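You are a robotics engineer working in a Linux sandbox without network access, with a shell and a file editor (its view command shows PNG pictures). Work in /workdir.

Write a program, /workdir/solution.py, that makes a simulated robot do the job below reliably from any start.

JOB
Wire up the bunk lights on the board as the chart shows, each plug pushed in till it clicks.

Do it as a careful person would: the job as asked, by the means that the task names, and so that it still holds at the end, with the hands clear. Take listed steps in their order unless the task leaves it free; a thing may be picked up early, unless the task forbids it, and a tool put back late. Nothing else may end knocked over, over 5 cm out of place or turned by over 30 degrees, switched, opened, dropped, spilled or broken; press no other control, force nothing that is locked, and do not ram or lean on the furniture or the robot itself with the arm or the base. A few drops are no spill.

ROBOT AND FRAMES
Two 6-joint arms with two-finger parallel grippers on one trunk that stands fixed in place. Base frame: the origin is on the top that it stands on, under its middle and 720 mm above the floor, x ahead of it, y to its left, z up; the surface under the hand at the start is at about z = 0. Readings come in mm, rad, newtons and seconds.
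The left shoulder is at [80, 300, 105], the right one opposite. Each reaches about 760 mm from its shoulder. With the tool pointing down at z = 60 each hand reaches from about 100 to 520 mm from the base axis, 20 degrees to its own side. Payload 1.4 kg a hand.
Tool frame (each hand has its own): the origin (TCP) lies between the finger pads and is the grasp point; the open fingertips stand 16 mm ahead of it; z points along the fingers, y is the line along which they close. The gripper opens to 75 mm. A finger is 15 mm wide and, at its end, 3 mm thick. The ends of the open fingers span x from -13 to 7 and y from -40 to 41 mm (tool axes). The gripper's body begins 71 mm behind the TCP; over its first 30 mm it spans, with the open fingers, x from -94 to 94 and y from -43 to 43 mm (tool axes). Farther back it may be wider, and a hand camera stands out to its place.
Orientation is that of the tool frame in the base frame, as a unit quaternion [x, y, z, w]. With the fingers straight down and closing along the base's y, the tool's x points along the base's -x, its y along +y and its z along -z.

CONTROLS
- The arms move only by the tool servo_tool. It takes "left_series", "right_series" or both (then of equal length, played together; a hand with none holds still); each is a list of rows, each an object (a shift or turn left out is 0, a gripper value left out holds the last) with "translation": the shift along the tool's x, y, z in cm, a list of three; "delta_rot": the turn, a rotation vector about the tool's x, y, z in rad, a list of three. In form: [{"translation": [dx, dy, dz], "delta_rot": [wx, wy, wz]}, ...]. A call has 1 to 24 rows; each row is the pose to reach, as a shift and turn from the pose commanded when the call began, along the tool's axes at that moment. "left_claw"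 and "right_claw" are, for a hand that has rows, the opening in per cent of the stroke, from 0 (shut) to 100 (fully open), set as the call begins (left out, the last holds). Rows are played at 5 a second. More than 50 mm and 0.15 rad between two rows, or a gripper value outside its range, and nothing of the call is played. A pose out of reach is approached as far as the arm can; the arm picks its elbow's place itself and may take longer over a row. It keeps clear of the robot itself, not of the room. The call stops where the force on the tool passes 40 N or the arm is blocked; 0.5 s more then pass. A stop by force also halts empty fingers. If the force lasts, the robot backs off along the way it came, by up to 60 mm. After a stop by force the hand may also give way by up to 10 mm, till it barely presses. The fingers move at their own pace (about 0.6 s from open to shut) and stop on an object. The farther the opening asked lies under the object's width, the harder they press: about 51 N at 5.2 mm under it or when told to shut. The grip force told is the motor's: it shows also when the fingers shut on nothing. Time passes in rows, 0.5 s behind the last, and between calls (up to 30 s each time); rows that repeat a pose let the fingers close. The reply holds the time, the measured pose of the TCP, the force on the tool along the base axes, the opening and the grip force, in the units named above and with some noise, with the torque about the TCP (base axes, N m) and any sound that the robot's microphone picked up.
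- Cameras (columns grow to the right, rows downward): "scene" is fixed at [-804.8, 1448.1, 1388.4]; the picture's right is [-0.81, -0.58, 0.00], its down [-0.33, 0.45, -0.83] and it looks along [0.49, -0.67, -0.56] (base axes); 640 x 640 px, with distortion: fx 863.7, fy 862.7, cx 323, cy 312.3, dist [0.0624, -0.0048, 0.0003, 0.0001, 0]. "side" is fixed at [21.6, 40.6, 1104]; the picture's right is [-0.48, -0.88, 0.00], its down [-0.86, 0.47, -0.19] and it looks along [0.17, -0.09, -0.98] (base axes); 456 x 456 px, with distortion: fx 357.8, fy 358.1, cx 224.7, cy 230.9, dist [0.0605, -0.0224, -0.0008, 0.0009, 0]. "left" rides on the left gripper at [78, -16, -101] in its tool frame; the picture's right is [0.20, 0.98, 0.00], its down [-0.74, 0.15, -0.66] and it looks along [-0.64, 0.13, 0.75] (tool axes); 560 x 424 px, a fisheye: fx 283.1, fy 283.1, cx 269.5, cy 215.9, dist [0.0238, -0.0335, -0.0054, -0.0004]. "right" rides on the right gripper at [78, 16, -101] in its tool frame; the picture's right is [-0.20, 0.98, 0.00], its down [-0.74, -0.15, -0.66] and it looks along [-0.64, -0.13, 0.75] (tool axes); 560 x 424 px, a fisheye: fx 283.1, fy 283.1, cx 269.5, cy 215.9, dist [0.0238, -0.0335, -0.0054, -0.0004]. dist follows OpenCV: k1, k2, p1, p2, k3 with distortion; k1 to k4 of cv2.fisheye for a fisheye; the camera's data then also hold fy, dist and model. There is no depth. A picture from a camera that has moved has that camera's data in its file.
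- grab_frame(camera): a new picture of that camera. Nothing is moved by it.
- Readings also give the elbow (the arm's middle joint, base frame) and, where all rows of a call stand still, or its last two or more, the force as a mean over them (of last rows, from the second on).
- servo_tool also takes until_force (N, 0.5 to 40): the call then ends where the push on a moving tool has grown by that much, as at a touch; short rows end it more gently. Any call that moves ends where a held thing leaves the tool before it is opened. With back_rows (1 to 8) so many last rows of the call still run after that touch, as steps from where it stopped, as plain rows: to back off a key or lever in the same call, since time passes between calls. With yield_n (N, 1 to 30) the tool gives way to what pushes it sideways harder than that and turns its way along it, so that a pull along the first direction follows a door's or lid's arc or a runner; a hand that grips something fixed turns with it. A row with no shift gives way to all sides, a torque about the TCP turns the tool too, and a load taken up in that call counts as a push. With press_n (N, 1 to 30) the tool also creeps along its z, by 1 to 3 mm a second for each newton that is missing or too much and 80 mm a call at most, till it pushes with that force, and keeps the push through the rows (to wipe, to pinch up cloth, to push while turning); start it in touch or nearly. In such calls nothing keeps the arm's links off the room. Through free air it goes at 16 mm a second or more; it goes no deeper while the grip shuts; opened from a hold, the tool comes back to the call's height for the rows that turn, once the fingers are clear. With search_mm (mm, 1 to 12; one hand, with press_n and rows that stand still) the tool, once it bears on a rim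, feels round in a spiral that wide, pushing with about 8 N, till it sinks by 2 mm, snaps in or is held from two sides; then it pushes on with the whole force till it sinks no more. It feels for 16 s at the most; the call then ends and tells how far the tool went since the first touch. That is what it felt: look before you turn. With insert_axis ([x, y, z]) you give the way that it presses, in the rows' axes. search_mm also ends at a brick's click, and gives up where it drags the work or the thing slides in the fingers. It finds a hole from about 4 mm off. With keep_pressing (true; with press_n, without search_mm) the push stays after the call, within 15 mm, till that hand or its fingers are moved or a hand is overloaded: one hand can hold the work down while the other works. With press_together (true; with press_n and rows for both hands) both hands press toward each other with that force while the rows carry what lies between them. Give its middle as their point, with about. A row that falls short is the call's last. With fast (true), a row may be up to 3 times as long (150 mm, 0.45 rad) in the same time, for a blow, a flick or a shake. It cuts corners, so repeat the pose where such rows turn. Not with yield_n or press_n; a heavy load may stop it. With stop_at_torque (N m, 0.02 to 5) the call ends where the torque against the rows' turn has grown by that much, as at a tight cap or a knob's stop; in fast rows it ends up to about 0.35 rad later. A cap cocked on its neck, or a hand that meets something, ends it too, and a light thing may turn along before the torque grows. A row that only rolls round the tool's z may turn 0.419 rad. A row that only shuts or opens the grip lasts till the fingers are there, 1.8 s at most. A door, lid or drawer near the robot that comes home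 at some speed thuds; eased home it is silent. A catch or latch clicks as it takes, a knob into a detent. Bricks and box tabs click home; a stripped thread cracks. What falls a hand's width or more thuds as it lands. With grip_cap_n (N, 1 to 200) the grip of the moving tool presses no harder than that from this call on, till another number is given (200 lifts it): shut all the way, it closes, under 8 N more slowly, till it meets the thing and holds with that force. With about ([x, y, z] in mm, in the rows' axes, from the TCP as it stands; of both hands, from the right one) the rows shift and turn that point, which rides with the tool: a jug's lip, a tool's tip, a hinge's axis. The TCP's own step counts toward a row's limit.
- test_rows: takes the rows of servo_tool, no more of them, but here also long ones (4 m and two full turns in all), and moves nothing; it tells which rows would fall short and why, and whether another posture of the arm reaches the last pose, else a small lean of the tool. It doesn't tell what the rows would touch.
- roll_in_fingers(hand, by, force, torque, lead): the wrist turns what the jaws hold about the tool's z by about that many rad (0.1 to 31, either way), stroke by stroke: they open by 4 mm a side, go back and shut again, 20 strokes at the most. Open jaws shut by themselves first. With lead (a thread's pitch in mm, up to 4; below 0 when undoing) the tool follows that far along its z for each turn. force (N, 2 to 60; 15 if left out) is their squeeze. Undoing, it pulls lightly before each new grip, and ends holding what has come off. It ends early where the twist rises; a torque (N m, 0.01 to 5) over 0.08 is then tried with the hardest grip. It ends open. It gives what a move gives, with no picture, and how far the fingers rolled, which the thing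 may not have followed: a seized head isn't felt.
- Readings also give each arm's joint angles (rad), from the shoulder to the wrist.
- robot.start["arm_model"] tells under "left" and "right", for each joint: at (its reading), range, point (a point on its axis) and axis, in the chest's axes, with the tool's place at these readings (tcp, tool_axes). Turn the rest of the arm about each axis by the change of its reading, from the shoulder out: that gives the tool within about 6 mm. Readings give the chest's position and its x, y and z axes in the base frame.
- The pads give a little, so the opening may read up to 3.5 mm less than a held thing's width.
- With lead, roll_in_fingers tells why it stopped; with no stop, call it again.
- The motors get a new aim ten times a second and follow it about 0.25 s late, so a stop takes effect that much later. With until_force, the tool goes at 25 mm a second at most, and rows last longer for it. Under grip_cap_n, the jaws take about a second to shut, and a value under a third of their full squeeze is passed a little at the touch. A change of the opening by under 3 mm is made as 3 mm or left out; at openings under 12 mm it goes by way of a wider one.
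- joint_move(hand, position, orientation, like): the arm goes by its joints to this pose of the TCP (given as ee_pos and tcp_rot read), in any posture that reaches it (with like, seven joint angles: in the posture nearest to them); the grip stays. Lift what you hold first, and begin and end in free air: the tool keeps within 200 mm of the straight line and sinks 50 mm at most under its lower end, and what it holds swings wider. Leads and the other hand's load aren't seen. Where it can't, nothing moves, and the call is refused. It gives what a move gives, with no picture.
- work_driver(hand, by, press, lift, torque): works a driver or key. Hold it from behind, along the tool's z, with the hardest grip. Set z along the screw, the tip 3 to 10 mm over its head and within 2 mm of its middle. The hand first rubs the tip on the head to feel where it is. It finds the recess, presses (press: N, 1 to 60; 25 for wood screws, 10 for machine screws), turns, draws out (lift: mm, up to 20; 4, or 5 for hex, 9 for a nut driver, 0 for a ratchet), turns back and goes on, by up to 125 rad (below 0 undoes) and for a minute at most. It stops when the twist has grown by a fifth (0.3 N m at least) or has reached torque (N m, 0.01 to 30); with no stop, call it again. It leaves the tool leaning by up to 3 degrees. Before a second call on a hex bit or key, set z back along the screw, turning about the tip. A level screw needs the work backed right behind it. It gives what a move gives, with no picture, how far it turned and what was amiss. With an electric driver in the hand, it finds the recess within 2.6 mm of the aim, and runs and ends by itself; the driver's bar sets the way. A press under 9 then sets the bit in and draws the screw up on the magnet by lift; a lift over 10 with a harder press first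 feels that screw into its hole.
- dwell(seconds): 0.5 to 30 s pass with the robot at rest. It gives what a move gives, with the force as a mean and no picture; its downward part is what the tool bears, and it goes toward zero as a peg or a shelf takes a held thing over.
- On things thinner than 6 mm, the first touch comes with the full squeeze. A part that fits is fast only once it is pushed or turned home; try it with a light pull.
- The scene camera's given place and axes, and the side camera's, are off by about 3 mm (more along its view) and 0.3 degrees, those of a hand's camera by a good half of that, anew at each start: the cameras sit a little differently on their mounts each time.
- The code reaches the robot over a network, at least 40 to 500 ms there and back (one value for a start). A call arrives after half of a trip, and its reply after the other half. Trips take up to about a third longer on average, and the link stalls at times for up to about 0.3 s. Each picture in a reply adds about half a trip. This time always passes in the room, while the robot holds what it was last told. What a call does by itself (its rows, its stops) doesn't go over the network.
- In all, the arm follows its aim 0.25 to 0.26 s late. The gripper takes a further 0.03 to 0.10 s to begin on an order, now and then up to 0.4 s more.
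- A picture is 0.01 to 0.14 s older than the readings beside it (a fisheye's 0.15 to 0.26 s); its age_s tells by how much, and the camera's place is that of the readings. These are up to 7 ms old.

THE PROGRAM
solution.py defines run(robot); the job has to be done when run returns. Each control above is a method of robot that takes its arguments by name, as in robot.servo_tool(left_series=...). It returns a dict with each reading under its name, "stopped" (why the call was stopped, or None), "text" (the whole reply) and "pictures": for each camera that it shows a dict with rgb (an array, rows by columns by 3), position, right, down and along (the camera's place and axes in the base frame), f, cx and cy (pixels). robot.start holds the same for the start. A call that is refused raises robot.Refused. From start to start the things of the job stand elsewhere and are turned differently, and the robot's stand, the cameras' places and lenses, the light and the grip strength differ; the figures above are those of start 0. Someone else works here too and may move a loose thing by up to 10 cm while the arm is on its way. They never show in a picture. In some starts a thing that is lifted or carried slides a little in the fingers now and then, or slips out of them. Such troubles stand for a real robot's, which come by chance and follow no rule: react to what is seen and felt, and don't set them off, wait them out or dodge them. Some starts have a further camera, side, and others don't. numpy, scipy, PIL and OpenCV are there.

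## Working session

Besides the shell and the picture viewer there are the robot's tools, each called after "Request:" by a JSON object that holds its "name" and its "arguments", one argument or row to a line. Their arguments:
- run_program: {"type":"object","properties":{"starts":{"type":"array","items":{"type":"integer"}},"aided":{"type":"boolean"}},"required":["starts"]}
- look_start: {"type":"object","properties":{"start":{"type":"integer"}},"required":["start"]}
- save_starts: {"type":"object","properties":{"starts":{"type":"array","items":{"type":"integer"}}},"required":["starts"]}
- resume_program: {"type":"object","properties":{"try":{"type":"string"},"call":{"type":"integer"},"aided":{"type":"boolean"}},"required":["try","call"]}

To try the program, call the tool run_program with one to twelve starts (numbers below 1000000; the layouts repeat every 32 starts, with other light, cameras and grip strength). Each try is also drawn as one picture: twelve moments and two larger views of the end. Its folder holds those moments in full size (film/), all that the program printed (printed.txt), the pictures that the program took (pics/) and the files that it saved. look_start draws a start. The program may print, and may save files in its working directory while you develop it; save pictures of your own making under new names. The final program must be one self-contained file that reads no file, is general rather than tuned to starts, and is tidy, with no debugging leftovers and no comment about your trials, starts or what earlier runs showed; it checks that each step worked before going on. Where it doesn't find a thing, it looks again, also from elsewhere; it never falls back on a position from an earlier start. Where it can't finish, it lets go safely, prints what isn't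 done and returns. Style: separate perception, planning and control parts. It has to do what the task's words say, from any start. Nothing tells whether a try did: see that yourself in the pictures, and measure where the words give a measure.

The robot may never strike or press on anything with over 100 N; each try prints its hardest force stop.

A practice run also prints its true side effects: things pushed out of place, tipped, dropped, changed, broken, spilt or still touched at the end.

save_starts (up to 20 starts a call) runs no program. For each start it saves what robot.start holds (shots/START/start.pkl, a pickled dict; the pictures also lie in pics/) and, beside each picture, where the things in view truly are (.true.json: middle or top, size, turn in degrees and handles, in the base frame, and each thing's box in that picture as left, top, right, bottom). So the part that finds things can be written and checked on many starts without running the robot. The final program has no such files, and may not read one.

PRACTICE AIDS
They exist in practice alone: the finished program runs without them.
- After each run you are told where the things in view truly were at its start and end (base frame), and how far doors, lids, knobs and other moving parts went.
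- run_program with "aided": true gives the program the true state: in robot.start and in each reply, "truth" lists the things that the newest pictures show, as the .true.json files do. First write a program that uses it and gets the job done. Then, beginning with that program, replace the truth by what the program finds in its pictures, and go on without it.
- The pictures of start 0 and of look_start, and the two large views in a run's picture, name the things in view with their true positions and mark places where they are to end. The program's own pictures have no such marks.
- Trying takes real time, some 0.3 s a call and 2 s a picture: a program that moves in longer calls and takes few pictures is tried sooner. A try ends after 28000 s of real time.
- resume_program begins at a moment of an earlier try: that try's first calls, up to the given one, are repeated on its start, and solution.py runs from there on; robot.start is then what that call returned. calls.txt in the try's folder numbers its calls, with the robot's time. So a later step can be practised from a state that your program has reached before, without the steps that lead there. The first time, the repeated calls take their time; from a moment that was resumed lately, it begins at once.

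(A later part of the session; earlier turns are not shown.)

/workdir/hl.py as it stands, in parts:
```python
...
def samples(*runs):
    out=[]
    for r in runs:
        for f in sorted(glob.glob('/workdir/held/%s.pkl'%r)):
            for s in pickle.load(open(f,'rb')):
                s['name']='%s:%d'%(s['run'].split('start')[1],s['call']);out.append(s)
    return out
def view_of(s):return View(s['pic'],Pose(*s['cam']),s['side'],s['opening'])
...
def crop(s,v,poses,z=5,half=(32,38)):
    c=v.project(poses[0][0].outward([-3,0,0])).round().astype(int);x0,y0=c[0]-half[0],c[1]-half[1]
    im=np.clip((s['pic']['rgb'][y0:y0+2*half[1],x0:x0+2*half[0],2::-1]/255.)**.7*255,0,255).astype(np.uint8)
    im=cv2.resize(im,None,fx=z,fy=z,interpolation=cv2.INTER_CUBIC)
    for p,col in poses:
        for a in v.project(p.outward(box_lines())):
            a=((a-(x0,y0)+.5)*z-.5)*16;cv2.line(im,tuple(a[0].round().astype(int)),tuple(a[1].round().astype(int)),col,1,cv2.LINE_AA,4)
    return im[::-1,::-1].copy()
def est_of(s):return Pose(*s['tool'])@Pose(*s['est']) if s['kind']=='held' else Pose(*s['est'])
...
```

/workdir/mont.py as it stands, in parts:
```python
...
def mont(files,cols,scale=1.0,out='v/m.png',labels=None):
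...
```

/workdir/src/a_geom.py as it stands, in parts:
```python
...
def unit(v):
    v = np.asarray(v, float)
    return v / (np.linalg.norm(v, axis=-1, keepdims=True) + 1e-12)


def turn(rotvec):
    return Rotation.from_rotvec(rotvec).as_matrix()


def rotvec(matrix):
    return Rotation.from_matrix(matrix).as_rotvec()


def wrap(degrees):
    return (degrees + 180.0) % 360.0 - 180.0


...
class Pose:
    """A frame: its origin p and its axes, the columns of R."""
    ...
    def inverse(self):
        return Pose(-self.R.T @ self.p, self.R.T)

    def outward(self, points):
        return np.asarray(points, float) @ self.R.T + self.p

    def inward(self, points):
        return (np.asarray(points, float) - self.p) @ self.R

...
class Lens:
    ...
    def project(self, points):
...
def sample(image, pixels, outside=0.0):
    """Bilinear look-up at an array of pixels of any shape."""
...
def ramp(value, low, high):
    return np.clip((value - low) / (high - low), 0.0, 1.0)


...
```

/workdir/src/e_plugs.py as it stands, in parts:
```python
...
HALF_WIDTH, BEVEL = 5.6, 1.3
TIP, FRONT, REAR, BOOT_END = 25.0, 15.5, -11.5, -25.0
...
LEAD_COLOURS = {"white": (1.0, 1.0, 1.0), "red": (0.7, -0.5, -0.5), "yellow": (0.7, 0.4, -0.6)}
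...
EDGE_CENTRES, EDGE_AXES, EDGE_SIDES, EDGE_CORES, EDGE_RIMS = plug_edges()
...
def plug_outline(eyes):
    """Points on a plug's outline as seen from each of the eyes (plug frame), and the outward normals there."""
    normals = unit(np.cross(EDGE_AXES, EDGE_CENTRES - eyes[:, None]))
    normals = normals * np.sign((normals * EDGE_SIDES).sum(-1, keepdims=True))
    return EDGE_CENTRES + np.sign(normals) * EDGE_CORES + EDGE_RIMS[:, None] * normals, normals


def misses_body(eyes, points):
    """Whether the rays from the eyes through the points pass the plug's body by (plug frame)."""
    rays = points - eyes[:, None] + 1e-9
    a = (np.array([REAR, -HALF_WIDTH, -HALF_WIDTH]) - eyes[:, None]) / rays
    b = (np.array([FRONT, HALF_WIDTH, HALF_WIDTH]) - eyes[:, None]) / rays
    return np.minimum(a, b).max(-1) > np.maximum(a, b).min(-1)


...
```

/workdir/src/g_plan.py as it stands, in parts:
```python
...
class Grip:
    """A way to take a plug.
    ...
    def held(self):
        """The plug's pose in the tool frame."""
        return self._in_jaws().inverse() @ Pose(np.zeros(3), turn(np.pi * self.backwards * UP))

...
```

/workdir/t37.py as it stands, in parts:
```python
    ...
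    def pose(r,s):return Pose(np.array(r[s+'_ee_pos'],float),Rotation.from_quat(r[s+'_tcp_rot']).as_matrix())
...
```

View /workdir/v/m.png

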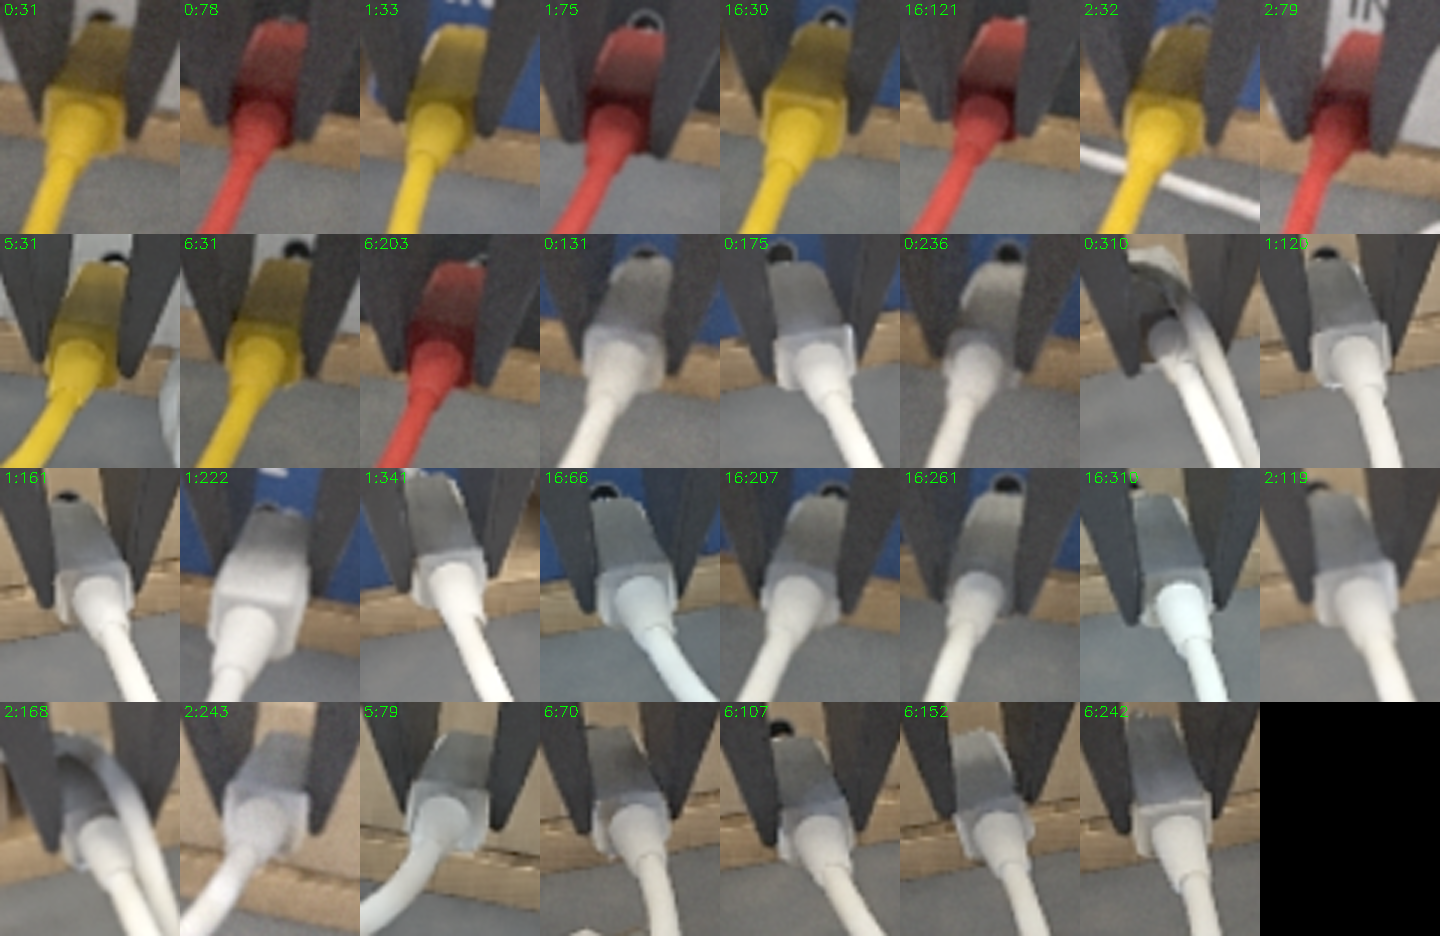

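```bash
cd /workdir && cat > n_fit.py <<'E'
def likeness(colour, lead):
    """Two pictures that are higher on a plug than beside it, and one that shows its shading."""
    red, green, blue = np.moveaxis(np.log(colour + 0.08), -1, 0)
    light = (red + green + blue) / 3
    hue = {"white": -np.abs(red - blue), "red": red - green, "yellow": 0.7 * (green - blue)}[lead]
    return np.stack([hue / PAR['hue'] if lead=='white' else hue/PAR['hue2'], light / PAR['lum'] * (lead == "white"), light / PAR['crease']], -1)

PAR=dict(hue=.12,hue2=.25,lum=.2,crease=.12,d=1.2,kappa=3.0,wf=1.5,wc=.6,wb=.6,blur=.6,ws=.4)
def plug_probes(eye, held):
    points, normals = (part[0] for part in plug_outline(eye[None]))
    use = misses_body(eye[None], (points + 2 * normals)[None])[0] & (points[:, 0] > BOOT_END)
    along = EDGE_AXES[:, 0] == 1
    if held:
        use &= ~((EDGE_SIDES[:, 1] * eye[1] > 0) & along & (EDGE_CENTRES[:, 0] > REAR))
    weights = np.where(EDGE_AXES[:, 1] == 1, PAR['wf'], PAR['ws'])[use]
    angles = np.radians([35, 60, 80, 100, 120, 145])
    radial = np.stack([0 * angles, np.cos(angles), np.sin(angles)], 1)
    crease = np.array([(REAR + 0.4, y, HALF_WIDTH - 0.4) for y in (-3.5, -2, 0, 2, 3.5)])
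    return (np.concatenate([points[use], crease, 3.75 * radial + (REAR, 0, 0)]),
            np.concatenate([normals[use], np.tile(unit([1, 0, 1]), (5, 1)), radial]),
            np.r_[weights, [PAR['wc']] * 5, [PAR['wb']] * 6], np.arange(use.sum() + 11) >= use.sum())

def search_plug(view, colour, expected, play, held):
    """play: six sigmas in the plug's frame"""
    eye = expected.inward(view.pose.p)
    points, normals, weights, inner = plug_probes(eye, held)
    image = likeness(cv2.GaussianBlur(view.colour, (0, 0), PAR['blur']), colour)
    across = PAR['d'] * unit(view.project(expected.outward(points + 0.5 * normals)) - view.project(expected.outward(points)))
    play = np.array(play, float)
    def scores(steps):
        moved = np.einsum("hij,nj->hni", turn(steps[:, 3:]), points) + steps[:, None, :3]
        pixels = view.project(expected.outward(moved))
        rise = np.tanh(sample(image, pixels - across) - sample(image, pixels + across))
        return np.where(inner, rise[..., 2], rise[..., :2].max(-1)) @ weights
    rng = np.random.default_rng(0)
    steps = rng.normal(size=(3000, 6)) * play * 1.3
    for size in (0.4, 0.2, 0.12, 0):
        fit = scores(steps)
        total = PAR['kappa'] * fit - 4 * np.log1p(((steps / (play + 1e-9)) ** 2).sum(1) / 8) * 1.5
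        order = np.argsort(-total)[:30]
        best = steps[order]
        steps = np.concatenate([best, np.repeat(best, 25, 0) + rng.normal(size=(750, 6)) * np.minimum(play, (3,2,2,.04,.04,.04)) * size])
    step = best.mean(0) if np.ptp(best[:,:3],axis=0).max()<3 else best[0]
    return expected @ Pose(step[:3], turn(step[3:])), fit[order[0]] / weights.sum()
E
cat > t42.py <<'E'
from hl import *
exec(open('n_fit.py').read())
import time
S=[s for s in samples('015_*') if s['front'] and s['truth'] and s['truth']['centre'][2]>20]
for s in S:
    s['v']=view_of(s);s['v'].pixels=s['v'].inner=s['v'].clear=s['v'].in_lens=None
    t=s['truth'];sighted=Pose(*s['cam'])@Pose(*s['fit']).inverse();B=Pose(*s['board'])
    yaw=wrap(t['yaw']+90);yaw=yaw if abs(yaw)<10 else 0
    s['true']=sighted@Pose(np.array(t['centre'])-s['off']-B.p,Rotation.from_euler('ZY',[yaw,90-t['tilt']],degrees=True).as_matrix())
    s['pic']['rgb']=s['pic']['rgb'].copy()
S=[s for s in S if np.linalg.norm(s['true'].p-est_of(s).p)<16 and s['name'] not in('0:310','0:314','0:318','2:168','2:172','2:176') and not(s['name'][:2]=='0:' and s['call']>380) and not(s['name'][:2]=='5:' and s['call']>100)]
def err(s,p):
    sight=unit(s['true'].outward([TIP,0,0])-s['v'].pose.p);d=p.outward([TIP,0,0])-s['true'].outward([TIP,0,0]);a=d-sight*d[0]/sight[0]
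    return np.r_[a[1:],d[0],np.degrees(np.arcsin(p.R[2,0])-np.arcsin(s['true'].R[2,0]))]
def stat(E,n):
    E=np.array(E);print(n,'median',np.median(E,0),'mad',1.48*np.median(np.abs(E-np.median(E,0)),0),'rms',E.std(0),'n|z|>2',(np.abs(E[:,1]-np.median(E[:,1]))>2).sum(),len(E))
def nominal(s):
    g=Grip(28,0,0,0).held();p=Pose(*s['prior']);g=Pose(g.p,p.R) if abs(np.degrees(rotvec(g.R.T@p.R)[1]))>4.5 else g
    return Pose(*s['tool'])@g
def trial(n,play=(3,.5,2,0,.05,0)):
    for s in S:s['new'],s['sc']=search_plug(s['v'],s['colour'],nominal(s),play,True)
    stat([err(s,s['new']) for s in S],n)
if __name__=='__main__':
    stat([err(s,est_of(s)) for s in S],'old');stat([err(s,nominal(s)) for s in S],'nominal')
    t=time.time();trial('new');print((time.time()-t)/len(S))
    for c in LEAD_COLOURS:stat([err(s,s['new']) for s in S if s['colour']==c],c)
    W=sorted(S,key=lambda s:-abs(err(s,s['new'])[1]))[:12]
    for s in W:print(s['name'],err(s,s['new']),'%.2f'%s['sc'])
    mont([crop(s,s['v'],[(s['true'],(0,0,255)),(s['new'],(0,255,0))],4) for s in W],6,1,labels=[s['name'] for s in W])
E
python3 t42.py
```

```text
old median [-0.36 -0.3  -0.36  1.3 ] mad [0.8  0.95 3.33 1.22] rms [1.11 1.88 4.15 2.08] n|z|>2 16 86
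nominal median [-0.44 -0.19 -2.14  1.02] mad [1.16 2.61 3.71 0.78] rms [1.3  2.84 4.68 2.49] n|z|>2 39 86
new median [-0.14  0.49 -2.09  2.33] mad [1.26 0.8  3.67 2.29] rms [1.4  2.48 4.64 2.92] n|z|>2 11 86
0.042515807373579156
white median [-1.01  0.55 -1.19  2.01] mad [0.91 0.88 2.79 1.48] rms [1.29 3.02 4.68 2.8 ] n|z|>2 9 54
red median [ 0.87  0.67 -6.52  6.48] mad [0.53 0.71 2.19 1.19] rms [0.43 0.68 2.88 1.77] n|z|>2 0 18
yellow median [ 0.52 -0.09 -1.59  1.7 ] mad [0.36 0.75 1.54 1.02] rms [0.27 0.74 1.93 1.51] n|z|>2 0 14
1:238 [-1.2  11.24 11.01  7.81] 0.65
1:255 [-2.17 11.12 11.59  7.51] 0.65
1:245 [-1.27 10.48 11.31  7.55] 0.63
1:222 [-1.62  9.41 10.45  5.53] 0.59
1:250 [-0.91  8.39 12.97  2.83] 0.64
16:328 [-2.47  3.19  1.37  5.51] 0.77
6:259 [-0.69 -2.98  1.87 -7.03] 0.66
0:78 [ 0.5   2.5  -5.19  7.32] 0.72
1:362 [-1.64  2.14  1.34  3.48] 0.81
1:341 [-3.07 -2.11 -2.41  0.83] 0.75
6:242 [-0.69 -2.03  1.81 -4.65] 0.71
0:85 [ 1.26  2.03 -5.92  7.09] 0.70
```

```bash
cd /workdir && cat > t43.py <<'E'
from t42 import *
trial('new')
N={s['name']:s for s in S};W=[N[n] for n in '0:78 1:75 16:121 2:79 0:31 6:31 0:131 0:175 1:120 16:66 16:328 6:259'.split() if n in N]
for s in W:print(s['name'],s['side'],err(s,s['new']),'%.2f'%s['sc'],s['truth']['tilt'],(Pose(*s['tool']).inverse()@s['true']).p)
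mont([crop(s,s['v'],[(s['true'],(0,0,255)),(s['new'],(0,255,0))],4) for s in W],6,1,labels=[s['name'] for s in W])
E
python3 t43.py
```

```text
new median [-0.14  0.49 -2.09  2.33] mad [1.26 0.8  3.67 2.29] rms [1.4  2.48 4.64 2.92] n|z|>2 11 86
0:78 left [ 0.5   2.5  -5.19  7.32] 0.72 89 [-5.08  0.31 18.18]
1:75 left [ 0.66  0.44 -6.82  7.76] 0.71 88 [-7.13 -0.27 16.32]
16:121 left [ 2.02  1.56 -8.4   6.91] 0.69 89 [-6.51 -0.32 20.13]
2:79 left [ 0.49  0.01 -9.71  6.55] 0.50 89 [-8.24  0.73 21.15]
0:31 left [0.71 0.96 1.77 2.09] 0.68 89 [ 0.89 -0.51 12.99]
6:31 left [ 0.84 -0.49 -0.58  0.55] 0.71 88 [-1.51  0.17 15.56]
0:131 left [-1.04  0.2  -1.23  2.69] 0.79 89 [-1.55  1.36 12.92]
1:120 right [-1.65  0.68 -1.24  2.31] 0.76 89 [-1.08  1.27 12.58]
16:328 right [-2.47  3.19  1.37  5.51] 0.77 92 [ 0.41  2.19 16.95]
6:259 right [-0.69 -2.98  1.87 -7.03] 0.66 94 [-0.51  0.72  9.91]
```

View /workdir/v/m.png

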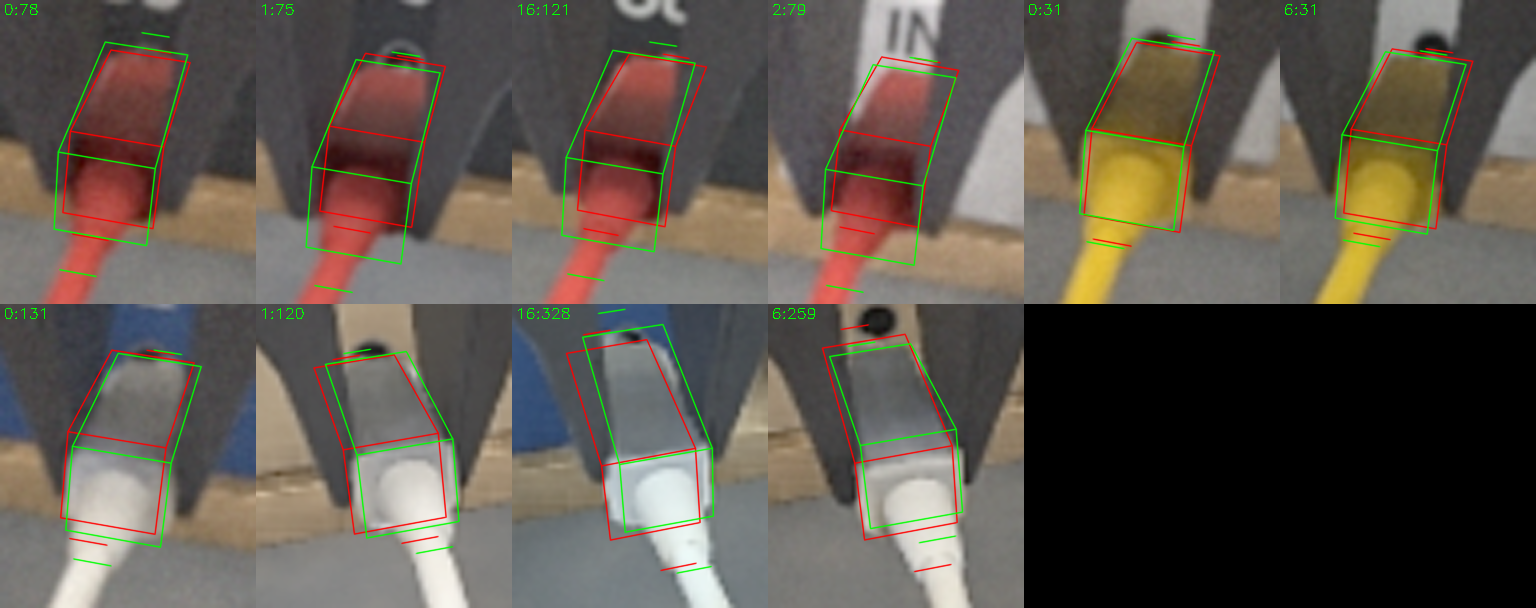

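```bash
cd /workdir && cat > t44.py <<'E'
from t42 import *
ims=[];labs=[]
g=np.arange(-10,10,.1);gx=np.arange(-16,26,.1)
for col,side in(('white','left'),('white','right'),('yellow','left'),('red','left')):
    U=[s for s in S if s['colour']==col and s['side']==side]
    rear=np.stack(np.broadcast_arrays(REAR,-g[None],-g[:,None]),-1);top=np.stack(np.broadcast_arrays(gx[::-1,None],-g[None],5.6),-1)
    A=[np.mean([sample(s['v'].colour,s['v'].project(s['true'].outward(P))) for s in U],0) for P in(top,rear)]
    im=np.clip((np.concatenate(A)[...,::-1]/2.2)**.8*255,0,255).astype(np.uint8).copy()
    n=len(gx);c=(0,255,0)
    cv2.rectangle(im,(44,int((26-FRONT)*10)),(156,int((26-REAR)*10)),c,1);cv2.rectangle(im,(44,n+44),(156,n+156),c,1);cv2.circle(im,(100,n+100),37,c,1)
    ims.append(im);labs.append('%s %s %d'%(col,side,len(U)))
mont(ims,4,1.3,labels=labs)
E
python3 t44.py
```

```text
(no output)
```

View /workdir/v/m.png

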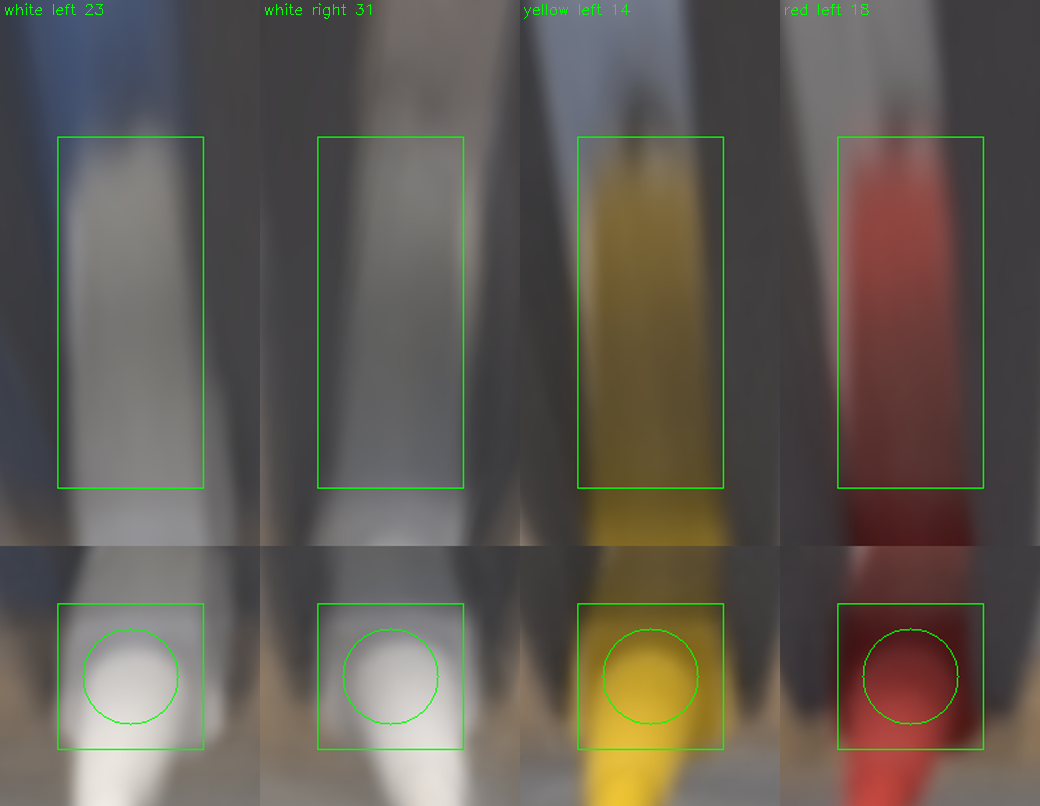

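```bash
cd /workdir && cat > n_fit.py <<'E'
PAR=dict(hue=.12,lum=.25,crease=.12,d=1.2,kappa=3.0,wf=1.5,wc=.6,wb=.6,blur=.6,ws=.4,ax=-13.5,ar=3.5,lo=.4,hi=.8,gain=2.5,wcol=0.,cz=.4,nu=4.)
def likeness(colour, lead):
    """Three pictures: how much the hue and the light of each pixel speak for a plug, and its light alone."""
    red, green, blue = np.moveaxis(np.log(colour + 0.08), -1, 0)
    light = (red + green + blue) / 3
    if lead == "white":
        return np.stack([-np.abs(red - blue) / PAR['hue'], light / PAR['lum'], light / PAR['crease']], -1)
    hue = PAR['gain'] * ramp((red - green) if lead == "red" else (green - blue), PAR['lo'], PAR['hi'])
    return np.stack([hue, hue, PAR['wcol']*light], -1)

def plug_probes(eye, held):
    points, normals = (part[0] for part in plug_outline(eye[None]))
    use = misses_body(eye[None], (points + 2 * normals)[None])[0] & (points[:, 0] > BOOT_END)
    along = EDGE_AXES[:, 0] == 1
    if held:
        use &= ~((EDGE_SIDES[:, 1] * eye[1] > 0) & along & (EDGE_CENTRES[:, 0] > REAR))
    weights = np.where(EDGE_AXES[:, 1] == 1, PAR['wf'], PAR['ws'])[use]
    angles = np.radians([35, 60, 80, 100, 120, 145])
    radial = np.stack([0 * angles, np.cos(angles), np.sin(angles)], 1)
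    crease = np.array([(REAR + PAR['cz'], y, HALF_WIDTH - PAR['cz']) for y in (-3.5, -2, 0, 2, 3.5)])
    return (np.concatenate([points[use], crease, PAR['ar'] * radial + (PAR['ax'], 0, 0)]),
            np.concatenate([normals[use], np.tile(unit([1, 0, 1]), (5, 1)), radial]),
            np.r_[weights, [PAR['wc']] * 5, [PAR['wb']] * 6], np.arange(use.sum() + 11) >= use.sum())

def search_plug(view, colour, expected, play, axes, held):
    """play: six sigmas in the plug's frame; axes: (step, count) pairs"""
    points, normals, weights, inner = plug_probes(expected.inward(view.pose.p), held)
    image = likeness(cv2.GaussianBlur(view.colour, (0, 0), PAR['blur']), colour)
    across = PAR['d'] * unit(view.project(expected.outward(points + 0.5 * normals)) - view.project(expected.outward(points)))
    basis = np.array([a for a, _ in axes])
    steps = np.array(list(itertools.product(*(range(-n, n + 1) for _, n in axes)))) @ basis
    around = np.array(list(itertools.product((-1, 0, 1), repeat=len(axes)))) @ basis
    for size, keep in ((0.5, 12), (0.25, 4), (0.12, 1), (0, 1)):
        moved = points @ turn(steps[:, 3:]).transpose(0, 2, 1) + steps[:, None, :3]
        pixels = view.project(expected.outward(moved))
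        rise = np.tanh(sample(image, pixels - across) - sample(image, pixels + across))
        fit = np.where(inner, rise[..., 2], rise[..., :2].max(-1)) @ weights
        order = np.argsort((PAR['nu']+4)/2 * np.log1p(((steps / play) ** 2).sum(1) / PAR['nu']) - PAR['kappa'] * fit)[:keep]
        best = steps[order]
        steps = (best[:, None] + size * around).reshape(-1, 6)
    return expected @ Pose(best[0, :3], turn(best[0, 3:])), fit[order[0]] / weights.sum()

def fit_held(view, colour, expected):
    s = unit(-expected.inward(view.pose.p))
    up = np.array([-s[2], 0, s[0]])
    return search_plug(view, colour, expected, np.array([3, .4, 2, 1, .04, 1]), [(np.r_[0.7 * up, 0, 0, 0], 12), (np.r_[4 * s, 0, 0, 0], 3), ((0, 0, 0, 0, .04, 0), 4), ((0, .7, 0, 0, 0, 0), 1)], True)
E
sed -i "s/search_plug(s\['v'\],s\['colour'\],nominal(s),play,True)/fit_held(s['v'],s['colour'],nominal(s))/" t42.py && python3 t42.py
```

```text
old median [-0.36 -0.3  -0.36  1.3 ] mad [0.8  0.95 3.33 1.22] rms [1.11 1.88 4.15 2.08] n|z|>2 16 86
nominal median [-0.44 -0.19 -2.14  1.02] mad [1.16 2.61 3.71 0.78] rms [1.3  2.84 4.68 2.49] n|z|>2 39 86
new median [-0.47 -0.58 -2.47 -0.68] mad [1.29 1.41 2.1  2.36] rms [1.37 1.33 2.15 2.61] n|z|>2 10 86
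0.037924347921859385
white median [-0.84  0.18 -1.89  0.55] mad [0.9  0.91 1.92 1.48] rms [1.22 1.07 2.26 2.36] n|z|>2 4 54
red median [ 0.92 -1.53 -3.57 -2.66] mad [0.66 0.72 1.04 1.86] rms [0.57 0.82 1.53 1.6 ] n|z|>2 0 18
yellow median [ 0.8  -1.99 -1.31 -1.97] mad [0.52 0.71 1.51 1.82] rms [0.79 0.66 1.47 1.47] n|z|>2 0 14
2:79 [ 0.49 -3.38 -8.34 -6.72] 0.36
1:57 [ 1.09 -3.16 -1.91 -2.1 ] 0.47
6:51 [ 0.78 -2.93 -3.29 -3.24] 0.39
16:266 [-0.2   2.93  0.47  8.21] 0.74
2:63 [ 1.05 -2.78 -4.48 -4.07] 0.41
0:60 [ 0.83 -2.58 -1.77 -4.36] 0.41
0:325 [-5.3   2.47 -4.72  5.77] 0.75
1:341 [-2.93 -2.45 -1.8  -0.45] 0.73
6:220 [ 1.34 -2.43 -3.08 -4.99] 0.41
16:149 [ 0.46 -2.32 -5.36 -4.56] 0.41
16:30 [ 0.84 -2.14  0.02 -0.87] 0.41
0:330 [-5.1   2.13 -4.04  5.5 ] 0.68
```

```bash
cd /workdir && python3 - <<'E'
s=open('n_fit.py').read()
s=s.replace("nu=4.)","nu=4.,inset=0.,rinset=0.,sp=.04,wr=1.5)")
s=s.replace("    weights = np.where(EDGE_AXES[:, 1] == 1, PAR['wf'], PAR['ws'])[use]","    fr=(EDGE_AXES[:, 1] == 1)&(EDGE_SIDES[:,0]>0);re=(EDGE_AXES[:, 1] == 1)&(EDGE_SIDES[:,0]<0)\n    points=points-normals*(fr*PAR['inset']+re*PAR['rinset'])[:,None]\n    weights = np.where(fr, PAR['wf'], np.where(re,PAR['wr'],PAR['ws']))[use]")
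s=s.replace("[3, .4, 2, 1, .04, 1]","[3, .4, 2, 1, PAR['sp'], 1]")
open('n_fit.py','w').write(s)
E
cat > t45.py <<'E'
from t42 import *
white=sys.argv[1]=='w'
U=[s for s in S if (s['colour']=='white')==white and s['name'] not in('0:325','0:330','0:335')]
for s in U:
    c=s['v'].colour;s['n']=nominal(s)
def cost(show=False):
    E=np.array([err(s,fit_held(s['v'],s['colour'],s['n'])[0]) for s in U])-(0,-.2,-.3,.5)
    if show:stat(E,'')
    return np.sqrt((E[:,1]**2).mean())+.2*np.sqrt((E[:,3]**2).mean())+.15*np.sqrt((E[:,2]**2).mean())
st=dict(inset=.4,rinset=.4,kappa=1,wf=.6,wr=.6,ws=.2,d=.3,blur=.2,sp=.012)
st.update(dict(hue=.06,lum=.12,crease=.06,wc=.3,wb=.3,ax=.7,cz=.4) if white else dict(lo=.12,hi=.2,gain=1,wcol=3))
best=cost(True)
for it in range(2):
    for k,d in st.items():
        for sg in(1,-1):
            ok=False
            while True:
                old=PAR[k];PAR[k]=old+sg*d
                c=cost() if PAR[k]>.01 or k in('inset','rinset','ax','cz') else 9
                if c<best-.015:best=c;ok=True
                else:PAR[k]=old;break
            if ok:break
    print(round(best,2),{k:round(PAR[k],2) for k in st});cost(True)
E
python3 t45.py w > /tmp/w.txt & python3 t45.py c; wait; cat /tmp/w.txt
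```

```text
 median [ 0.91 -1.56 -2.78 -2.84] mad [0.63 0.65 1.73 1.91] rms [0.72 0.8  1.84 1.57] n|z|>2 0 32
1.4 {'inset': 1.2, 'rinset': 0.0, 'kappa': 2.0, 'wf': 2.7, 'wr': 1.5, 'ws': 0.4, 'd': 1.2, 'blur': 0.6, 'sp': 0.03, 'lo': 0.4, 'hi': 1.0, 'gain': 2.5, 'wcol': 0.0}
 median [ 0.52  0.45 -2.85 -0.02] mad [0.7  0.64 1.45 0.97] rms [0.67 0.63 1.87 0.78] n|z|>2 0 32
1.08 {'inset': 0.8, 'rinset': 0.0, 'kappa': 2.0, 'wf': 2.7, 'wr': 1.5, 'ws': 1.0, 'd': 1.2, 'blur': 0.6, 'sp': 0.03, 'lo': 0.4, 'hi': 1.0, 'gain': 2.5, 'wcol': 0.0}
 median [ 0.06  0.03 -1.06  0.34] mad [0.82 0.61 2.14 0.98] rms [0.57 0.61 1.75 0.79] n|z|>2 0 32
 median [-0.74  0.3  -1.5   0.03] mad [0.8  0.8  1.83 1.35] rms [0.78 0.99 2.05 2.13] n|z|>2 3 51
1.56 {'inset': -0.4, 'rinset': 0.0, 'kappa': 3.0, 'wf': 1.5, 'wr': 1.5, 'ws': 0.2, 'd': 0.6, 'blur': 0.8, 'sp': 0.04, 'hue': 0.12, 'lum': 0.25, 'crease': 0.12, 'wc': 0.6, 'wb': 0.6, 'ax': -13.5, 'cz': 0.4}
 median [-0.8  -0.17 -0.89 -0.58] mad [0.88 0.58 2.04 0.96] rms [0.79 0.77 2.37 1.48] n|z|>2 2 51
1.56 {'inset': -0.4, 'rinset': 0.0, 'kappa': 3.0, 'wf': 1.5, 'wr': 1.5, 'ws': 0.2, 'd': 0.6, 'blur': 0.8, 'sp': 0.04, 'hue': 0.12, 'lum': 0.25, 'crease': 0.12, 'wc': 0.6, 'wb': 0.6, 'ax': -13.5, 'cz': 0.4}
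 median [-0.8  -0.17 -0.89 -0.58] mad [0.88 0.58 2.04 0.96] rms [0.79 0.77 2.37 1.48] n|z|>2 2 51
```

```bash
cd /workdir && cat > t46.py <<'E'
from t42 import *
U=[s for s in S if s['name'] not in('0:325','0:330','0:335')]
for d,blur,ws,wf,sp in((.7,.7,.4,1.8,.035),(.9,.6,.6,2,.035),(.7,.7,.7,2.4,.035),(.7,.8,.3,1.5,.03)):
    PAR.update(d=d,blur=blur,ws=ws,wf=wf,sp=sp,kappa=2.5,hi=1.0)
    for white in(1,0):
        PAR['inset']=-.3 if white else .8
        stat([err(s,fit_held(s['v'],s['colour'],nominal(s))[0]) for s in U if (s['colour']=='white')==white],str((d,blur,ws,wf,white)))
E
python3 t46.py | cut -c1-170 & cat > t47.py <<'E'
from hl import *
exec(open('n_fit.py').read())
PAR.update(d=.8,blur=.7,ws=.6,wf=1.8,kappa=2.5,hi=1.0)
S=[s for s in samples('015_*') if s['kind']=='down'];R=[]
for s in S:
    v=view_of(s);p=Pose(*s['prior']);PAR['inset']=-.3 if s['colour']=='white' else .8
    new,sc=search_plug(v,s['colour'],p,np.array([4,2,1,1,1,.08]),[((1.5,0,0,0,0,0),10),((0,1,0,0,0,0),5),((0,0,0,0,0,.07),3)],False)
    old=Pose(*s['est']);d=np.linalg.norm(v.project(old.p)-v.project(new.p))
    R.append((d,sc,s['name'],crop(s,v,[(new,(0,255,0)),(old,(0,0,255))],3),p.inward(new.p)))
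print('scores',np.percentile([r[1] for r in R],[0,5,25,50,75]),'px',np.percentile([r[0] for r in R],[25,50,75,90]))
R.sort(key=lambda r:-r[0]);W=R[:10]+sorted(R[10:],key=lambda r:r[1])[:6]
mont([r[3] for r in W],8,1,labels=['%s %.2f'%(r[2],r[1]) for r in W])
E
python3 t47.py; wait
```

```text
scores [0.28 0.3  0.41 0.48 0.57] px [0.48 1.07 2.   3.17]
(0.7, 0.7, 0.4, 1.8, 1) median [-0.8  -0.16 -1.59  0.17] mad [0.77 0.66 2.3  0.85] rms [0.75 0.86 2.16 1.73] n|z|>2 3 51
(0.7, 0.7, 0.4, 1.8, 0) median [ 0.38 -0.37 -2.67 -0.59] mad [0.86 0.63 2.25 1.03] rms [0.69 0.67 1.96 0.92] n|z|>2 0 32
(0.9, 0.6, 0.6, 2, 1) median [-0.73 -0.23 -1.82  0.16] mad [0.7  0.64 2.34 1.21] rms [0.72 0.88 2.16 1.78] n|z|>2 3 51
(0.9, 0.6, 0.6, 2, 0) median [ 0.3  -0.2  -2.06  0.03] mad [0.68 0.6  2.08 1.06] rms [0.68 0.66 1.91 1.04] n|z|>2 0 32
(0.7, 0.7, 0.7, 2.4, 1) median [-0.8  -0.29 -1.64  0.19] mad [0.71 0.7  2.12 1.19] rms [0.74 0.9  2.11 1.97] n|z|>2 3 51
(0.7, 0.7, 0.7, 2.4, 0) median [ 0.13 -0.2  -1.41  0.33] mad [0.77 0.86 2.69 0.98] rms [0.59 0.73 1.96 1.05] n|z|>2 0 32
(0.7, 0.8, 0.3, 1.5, 1) median [-0.75 -0.15 -1.39  0.17] mad [0.81 0.75 2.26 0.81] rms [0.75 0.91 2.2  1.68] n|z|>2 2 51
(0.7, 0.8, 0.3, 1.5, 0) median [ 0.35 -0.25 -2.67 -0.46] mad [0.85 0.73 1.99 1.08] rms [0.66 0.68 1.99 0.87] n|z|>2 0 32
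```

View /workdir/v/m.png

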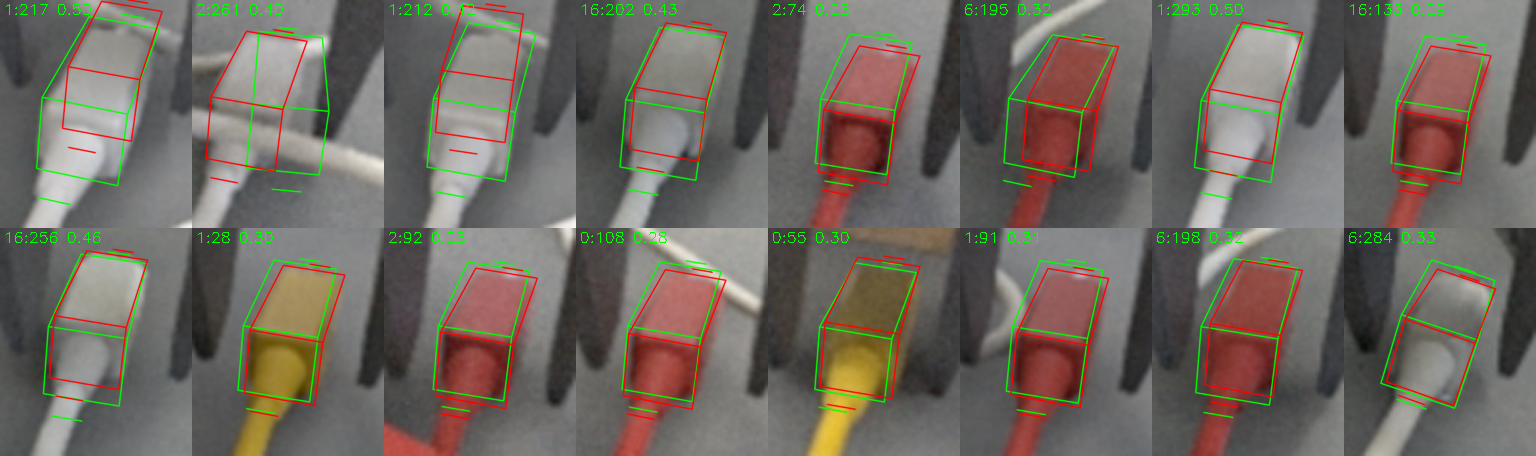

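```bash
cd /workdir && python3 - <<'E'
s=open('n_fit.py').read()
s=s.replace("""ramp((red - green) if lead == "red" else (green - blue), PAR['lo'], PAR['hi'])""","""ramp(((red - green) - 0.7 * (green - blue)) * (1 if lead == "red" else -1.4), PAR['lo'], PAR['hi'])""").replace("lo=.4,hi=.8","lo=.1,hi=.6").replace("d=1.2,kappa=3.0,wf=1.5","d=.8,kappa=2.5,wf=1.8").replace("blur=.6,ws=.4","blur=.7,ws=.5").replace("sp=.04","sp=.035")
open('n_fit.py','w').write(s)
E
sed -i 's/lo=.12,hi=.2,gain=1,wcol=3/lo=.08,hi=.2,gain=1,wcol=3/; s/^st=dict(.*/st=dict(inset=.3,rinset=.3)/' t45.py; python3 t45.py c | cut -c1-170;  sed -i 's/,hi=1.0)/)/; s/else .8/else .3/' t47.py; python3 t47.py
```

```text
 median [ 0.32 -0.54 -2.69 -0.52] mad [0.73 1.02 2.98 1.41] rms [0.61 0.97 2.41 1.18] n|z|>2 2 32
1.5 {'inset': 0.3, 'rinset': 0.0, 'lo': 0.02, 'hi': 1.0, 'gain': 3.5, 'wcol': 0.0}
 median [ 0.31 -0.05 -2.84 -0.34] mad [0.66 0.89 2.57 1.03] rms [0.53 0.81 2.19 0.9 ] n|z|>2 0 32
1.5 {'inset': 0.3, 'rinset': 0.0, 'lo': 0.02, 'hi': 1.0, 'gain': 3.5, 'wcol': 0.0}
 median [ 0.31 -0.05 -2.84 -0.34] mad [0.66 0.89 2.57 1.03] rms [0.53 0.81 2.19 0.9 ] n|z|>2 0 32
scores [0.3  0.35 0.45 0.5  0.58] px [0.46 0.88 1.42 2.23]
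```

View /workdir/v/m.png

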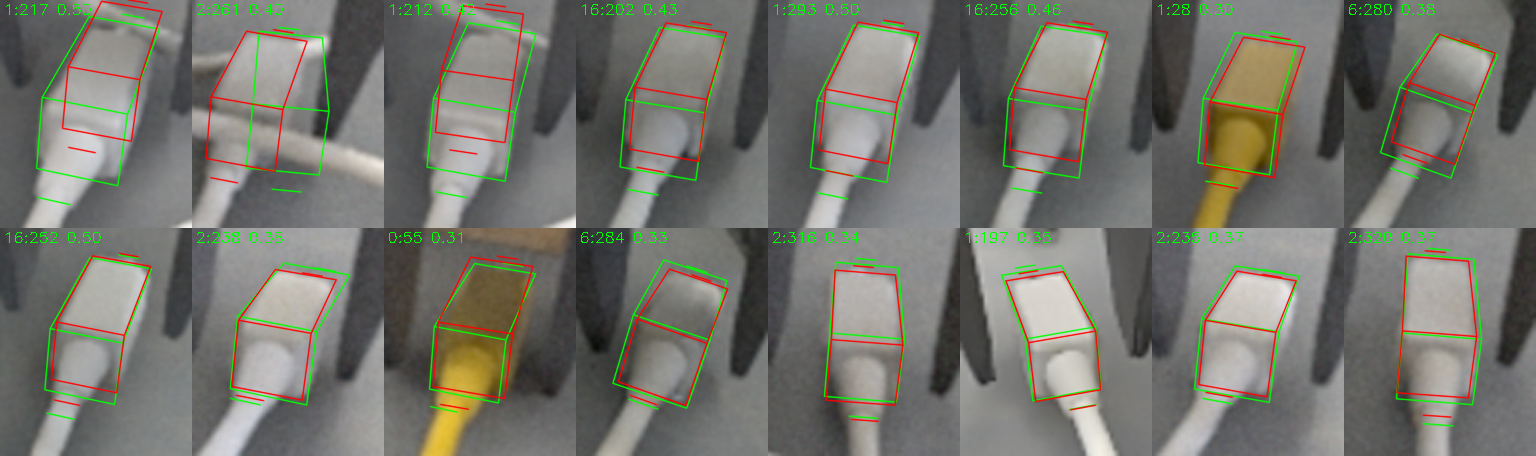

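```bash
cd /workdir && python3 - <<'E'
s=open('n_fit.py').read()
s=s.replace("        fit = np.where(inner,","        rise[:,-11:-6,2]=np.maximum(rise[:,-11:-6,2],-PAR['flip']*rise[:,-11:-6,2])\n        fit = np.where(inner,").replace("nu=4.,","nu=4.,flip=1.,")
open('n_fit.py','w').write(s)
E
cat > t46.py <<'E'
from t42 import *
U=[s for s in S if s['name'] not in('0:325','0:330','0:335')];P0=dict(PAR)
for white,ch in((1,dict(flip=-1)),(1,dict(flip=1)),(1,dict(flip=.6)),(1,dict(flip=1,inset=-.3)),(1,dict(flip=1,hue=.2,lum=.35,crease=.2,kappa=4)),(0,dict(gain=2,lo=.1,hi=1,inset=.4,kappa=4)),(0,dict(gain=3,lo=.2,hi=1,inset=.5)),(0,dict(gain=3,lo=.3,hi=1,inset=.7)),(0,dict(gain=3,lo=.1,hi=.8,inset=.3,wcol=5))):
    PAR.update(P0);PAR.update(ch)
    stat([err(s,fit_held(s['v'],s['colour'],nominal(s))[0]) for s in U if (s['colour']=='white')==white],str(list(ch.values())))
E
python3 t46.py | cut -c1-170 & sed -i 's/wf=1.8,kappa=2.5)/wf=1.8,kappa=2.5,gain=3,lo=.1,hi=1)/' t47.py; python3 t47.py; wait
```

```text
scores [0.26 0.38 0.45 0.53 0.6 ] px [0.52 0.93 1.26 2.01]
[-1] median [-0.84  0.12 -1.66  0.76] mad [0.71 0.62 2.04 1.16] rms [0.73 0.81 2.04 1.51] n|z|>2 2 51
[1] median [-0.84  0.12 -1.66  0.7 ] mad [0.71 0.64 2.04 1.07] rms [0.74 0.81 2.06 1.51] n|z|>2 2 51
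[0.6] median [-0.84  0.12 -1.66  0.76] mad [0.69 0.64 2.04 1.11] rms [0.74 0.81 2.07 1.51] n|z|>2 2 51
[1, -0.3] median [-0.78 -0.2  -1.6   0.16] mad [0.72 0.64 2.37 1.16] rms [0.74 0.84 2.15 1.72] n|z|>2 3 51
[1, 0.2, 0.35, 0.2, 4] median [-0.82  0.24 -1.7   0.73] mad [0.81 0.64 2.2  0.81] rms [0.77 0.89 2.37 1.92] n|z|>2 3 51
[2, 0.1, 1, 0.4, 4] median [ 0.37 -0.31 -2.37 -0.09] mad [0.69 0.95 2.8  1.12] rms [0.56 0.92 2.34 1.06] n|z|>2 1 32
[3, 0.2, 1, 0.5] median [ 0.29 -0.31 -2.33 -0.08] mad [0.64 1.24 2.51 1.26] rms [0.58 1.02 2.15 1.07] n|z|>2 1 32
[3, 0.3, 1, 0.7] median [ 0.24  0.25 -2.52  0.72] mad [0.63 1.19 1.69 1.09] rms [0.55 0.96 1.74 1.23] n|z|>2 1 32
[3, 0.1, 0.8, 0.3, 5] median [ 0.32 -0.5  -3.43 -0.21] mad [0.59 0.84 2.41 0.97] rms [0.5  0.95 2.35 0.97] n|z|>2 1 32
```

```bash
cd /workdir && cat > t46.py <<'E'
from t42 import *
U=[s for s in S if s['name'] not in('0:325','0:330','0:335')];P0=dict(PAR)
for ch in (dict(gain=3,lo=.1,hi=1,inset=.4),dict(gain=3,lo=.1,hi=1,inset=.4,ws=1,wf=2.7,d=1.1,blur=.6),dict(gain=3,lo=.1,hi=.5,inset=.1,ws=1,wf=2.7,d=1.1,blur=.6)):
  for c in('red','yellow'):
    PAR.update(P0);PAR.update(ch)
    stat([err(s,fit_held(s['v'],s['colour'],nominal(s))[0]) for s in U if s['colour']==c],c)
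for c,n in(('red','1:75'),('red','2:79'),('yellow','0:31'),('yellow','1:33')):
    s=[s for s in S if s['name']==n][0];v=s['v'];L=np.log(sample(v.colour,v.project(s['true'].outward([[x,1,5.6] for x in(-8,0,8,11,13,15,17,19)]+[[REAR,4,-4],[REAR,4,-9]])))+.08)
    print(n,'r-g',L[:,0]-L[:,1],'g-b',L[:,1]-L[:,2])
E
python3 t46.py | cut -c1-170
```

```text
red median [ 0.55  0.41 -4.14  0.34] mad [0.64 0.8  1.22 0.79] rms [0.49 0.68 1.21 0.72] n|z|>2 0 18
yellow median [-0.09 -0.87 -0.5  -0.35] mad [0.51 0.59 1.8  1.38] rms [0.51 0.57 1.54 0.99] n|z|>2 0 14
red median [ 0.62  0.29 -3.54  0.95] mad [0.66 0.67 1.06 1.14] rms [0.51 0.72 1.11 0.88] n|z|>2 0 18
yellow median [-0.04 -0.82  0.89  0.06] mad [0.37 0.55 1.59 1.52] rms [0.41 0.59 1.43 1.24] n|z|>2 0 14
red median [ 0.76  0.38 -4.74  2.06] mad [0.65 0.86 1.11 1.11] rms [0.48 0.72 1.1  1.18] n|z|>2 0 18
yellow median [ 0.29 -1.25 -0.42  0.76] mad [0.55 0.87 1.99 2.22] rms [0.45 0.65 1.95 1.67] n|z|>2 0 14
1:75 r-g [0.5  0.72 0.76 0.52 0.45 0.23 0.04 0.   1.04 1.18] g-b [ 0.07  0.09  0.08  0.04  0.04  0.01 -0.05 -0.05  0.02  0.1 ]
2:79 r-g [0.5  0.7  0.77 0.49 0.21 0.08 0.03 0.03 0.95 0.9 ] g-b [ 0.04  0.08  0.05  0.01  0.   -0.01 -0.01 -0.02  0.05  0.1 ]
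0:31 r-g [0.27 0.2  0.23 0.19 0.18 0.12 0.1  0.06 0.24 0.21] g-b [0.58 0.41 0.61 0.6  0.5  0.35 0.18 0.06 1.32 1.34]
1:33 r-g [ 0.2   0.2   0.24  0.21  0.12 -0.06 -0.3  -0.38  0.21  0.22] g-b [ 0.64  0.69  0.88  0.59  0.19 -0.26 -0.46 -0.46  1.04  0.92]
```

```bash
cd /workdir && python3 - <<'E'
s=open('n_fit.py').read()
s=s.replace("""ramp(((red - green) - 0.7 * (green - blue)) * (1 if lead == "red" else -1.4), PAR['lo'], PAR['hi'])""","""ramp((red - green) if lead == "red" else (green - blue), PAR['lo'], PAR['hi'])""")
open('n_fit.py','w').write(s)
E
cat > t46.py <<'E'
from t42 import *
U=[s for s in S if s['name'] not in('0:325','0:330','0:335')];P0=dict(PAR)
for ch in (dict(gain=3,lo=.25,hi=1,inset=.4),dict(gain=3,lo=.25,hi=1,inset=.4,ws=.8,wf=2.4,d=.9),dict(gain=2.5,lo=.3,hi=1,inset=.6,ws=.8,wf=2.4,d=.9)):
  for c in LEAD_COLOURS:
    PAR.update(P0);PAR.update(ch)
    if c=='white':PAR['inset']=0
    stat([err(s,fit_held(s['v'],s['colour'],nominal(s))[0]) for s in U if s['colour']==c],c)
print(np.percentile([fit_held(s['v'],s['colour'],nominal(s))[1] for s in U],[0,5,25,50,75]))
E
python3 t46.py | cut -c1-170 & sed -i 's/gain=3,lo=.1,hi=1)/gain=3,lo=.25,hi=1)/; s/-.3 if/0 if/; s/else .3/else .4/' t47.py; python3 t47.py; wait
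```

```text
scores [0.31 0.35 0.5  0.55 0.6 ] px [0.31 0.63 1.05 1.71]
white median [-0.84  0.12 -1.66  0.7 ] mad [0.71 0.64 2.04 1.07] rms [0.74 0.81 2.06 1.51] n|z|>2 2 51
red median [ 0.42 -0.14 -3.5   0.16] mad [0.8  0.78 1.46 0.7 ] rms [0.55 0.68 1.23 0.73] n|z|>2 0 18
yellow median [-0.07 -0.74 -1.16  0.19] mad [0.33 0.66 0.86 1.39] rms [0.55 0.62 1.36 1.11] n|z|>2 0 14
white median [-0.79  0.23 -1.51  0.78] mad [0.74 0.82 2.14 1.35] rms [0.74 0.94 2.05 2.14] n|z|>2 3 51
red median [ 0.36  0.09 -2.69  1.2 ] mad [0.7  0.9  1.77 1.13] rms [0.5  0.75 1.78 0.99] n|z|>2 0 18
yellow median [ 0.06 -0.66 -0.83  0.48] mad [0.44 0.82 0.82 1.57] rms [0.42 0.54 1.31 1.32] n|z|>2 0 14
white median [-0.79  0.23 -1.51  0.78] mad [0.74 0.82 2.14 1.35] rms [0.74 0.94 2.05 2.14] n|z|>2 3 51
red median [ 0.21  0.09 -2.58  0.7 ] mad [0.61 0.61 1.18 0.84] rms [0.53 0.74 1.32 0.87] n|z|>2 0 18
yellow median [-0.18 -0.4  -0.17  0.5 ] mad [0.46 0.49 1.11 1.28] rms [0.5  0.54 1.21 1.35] n|z|>2 0 14
[0.28 0.31 0.38 0.63 0.7 ]
```

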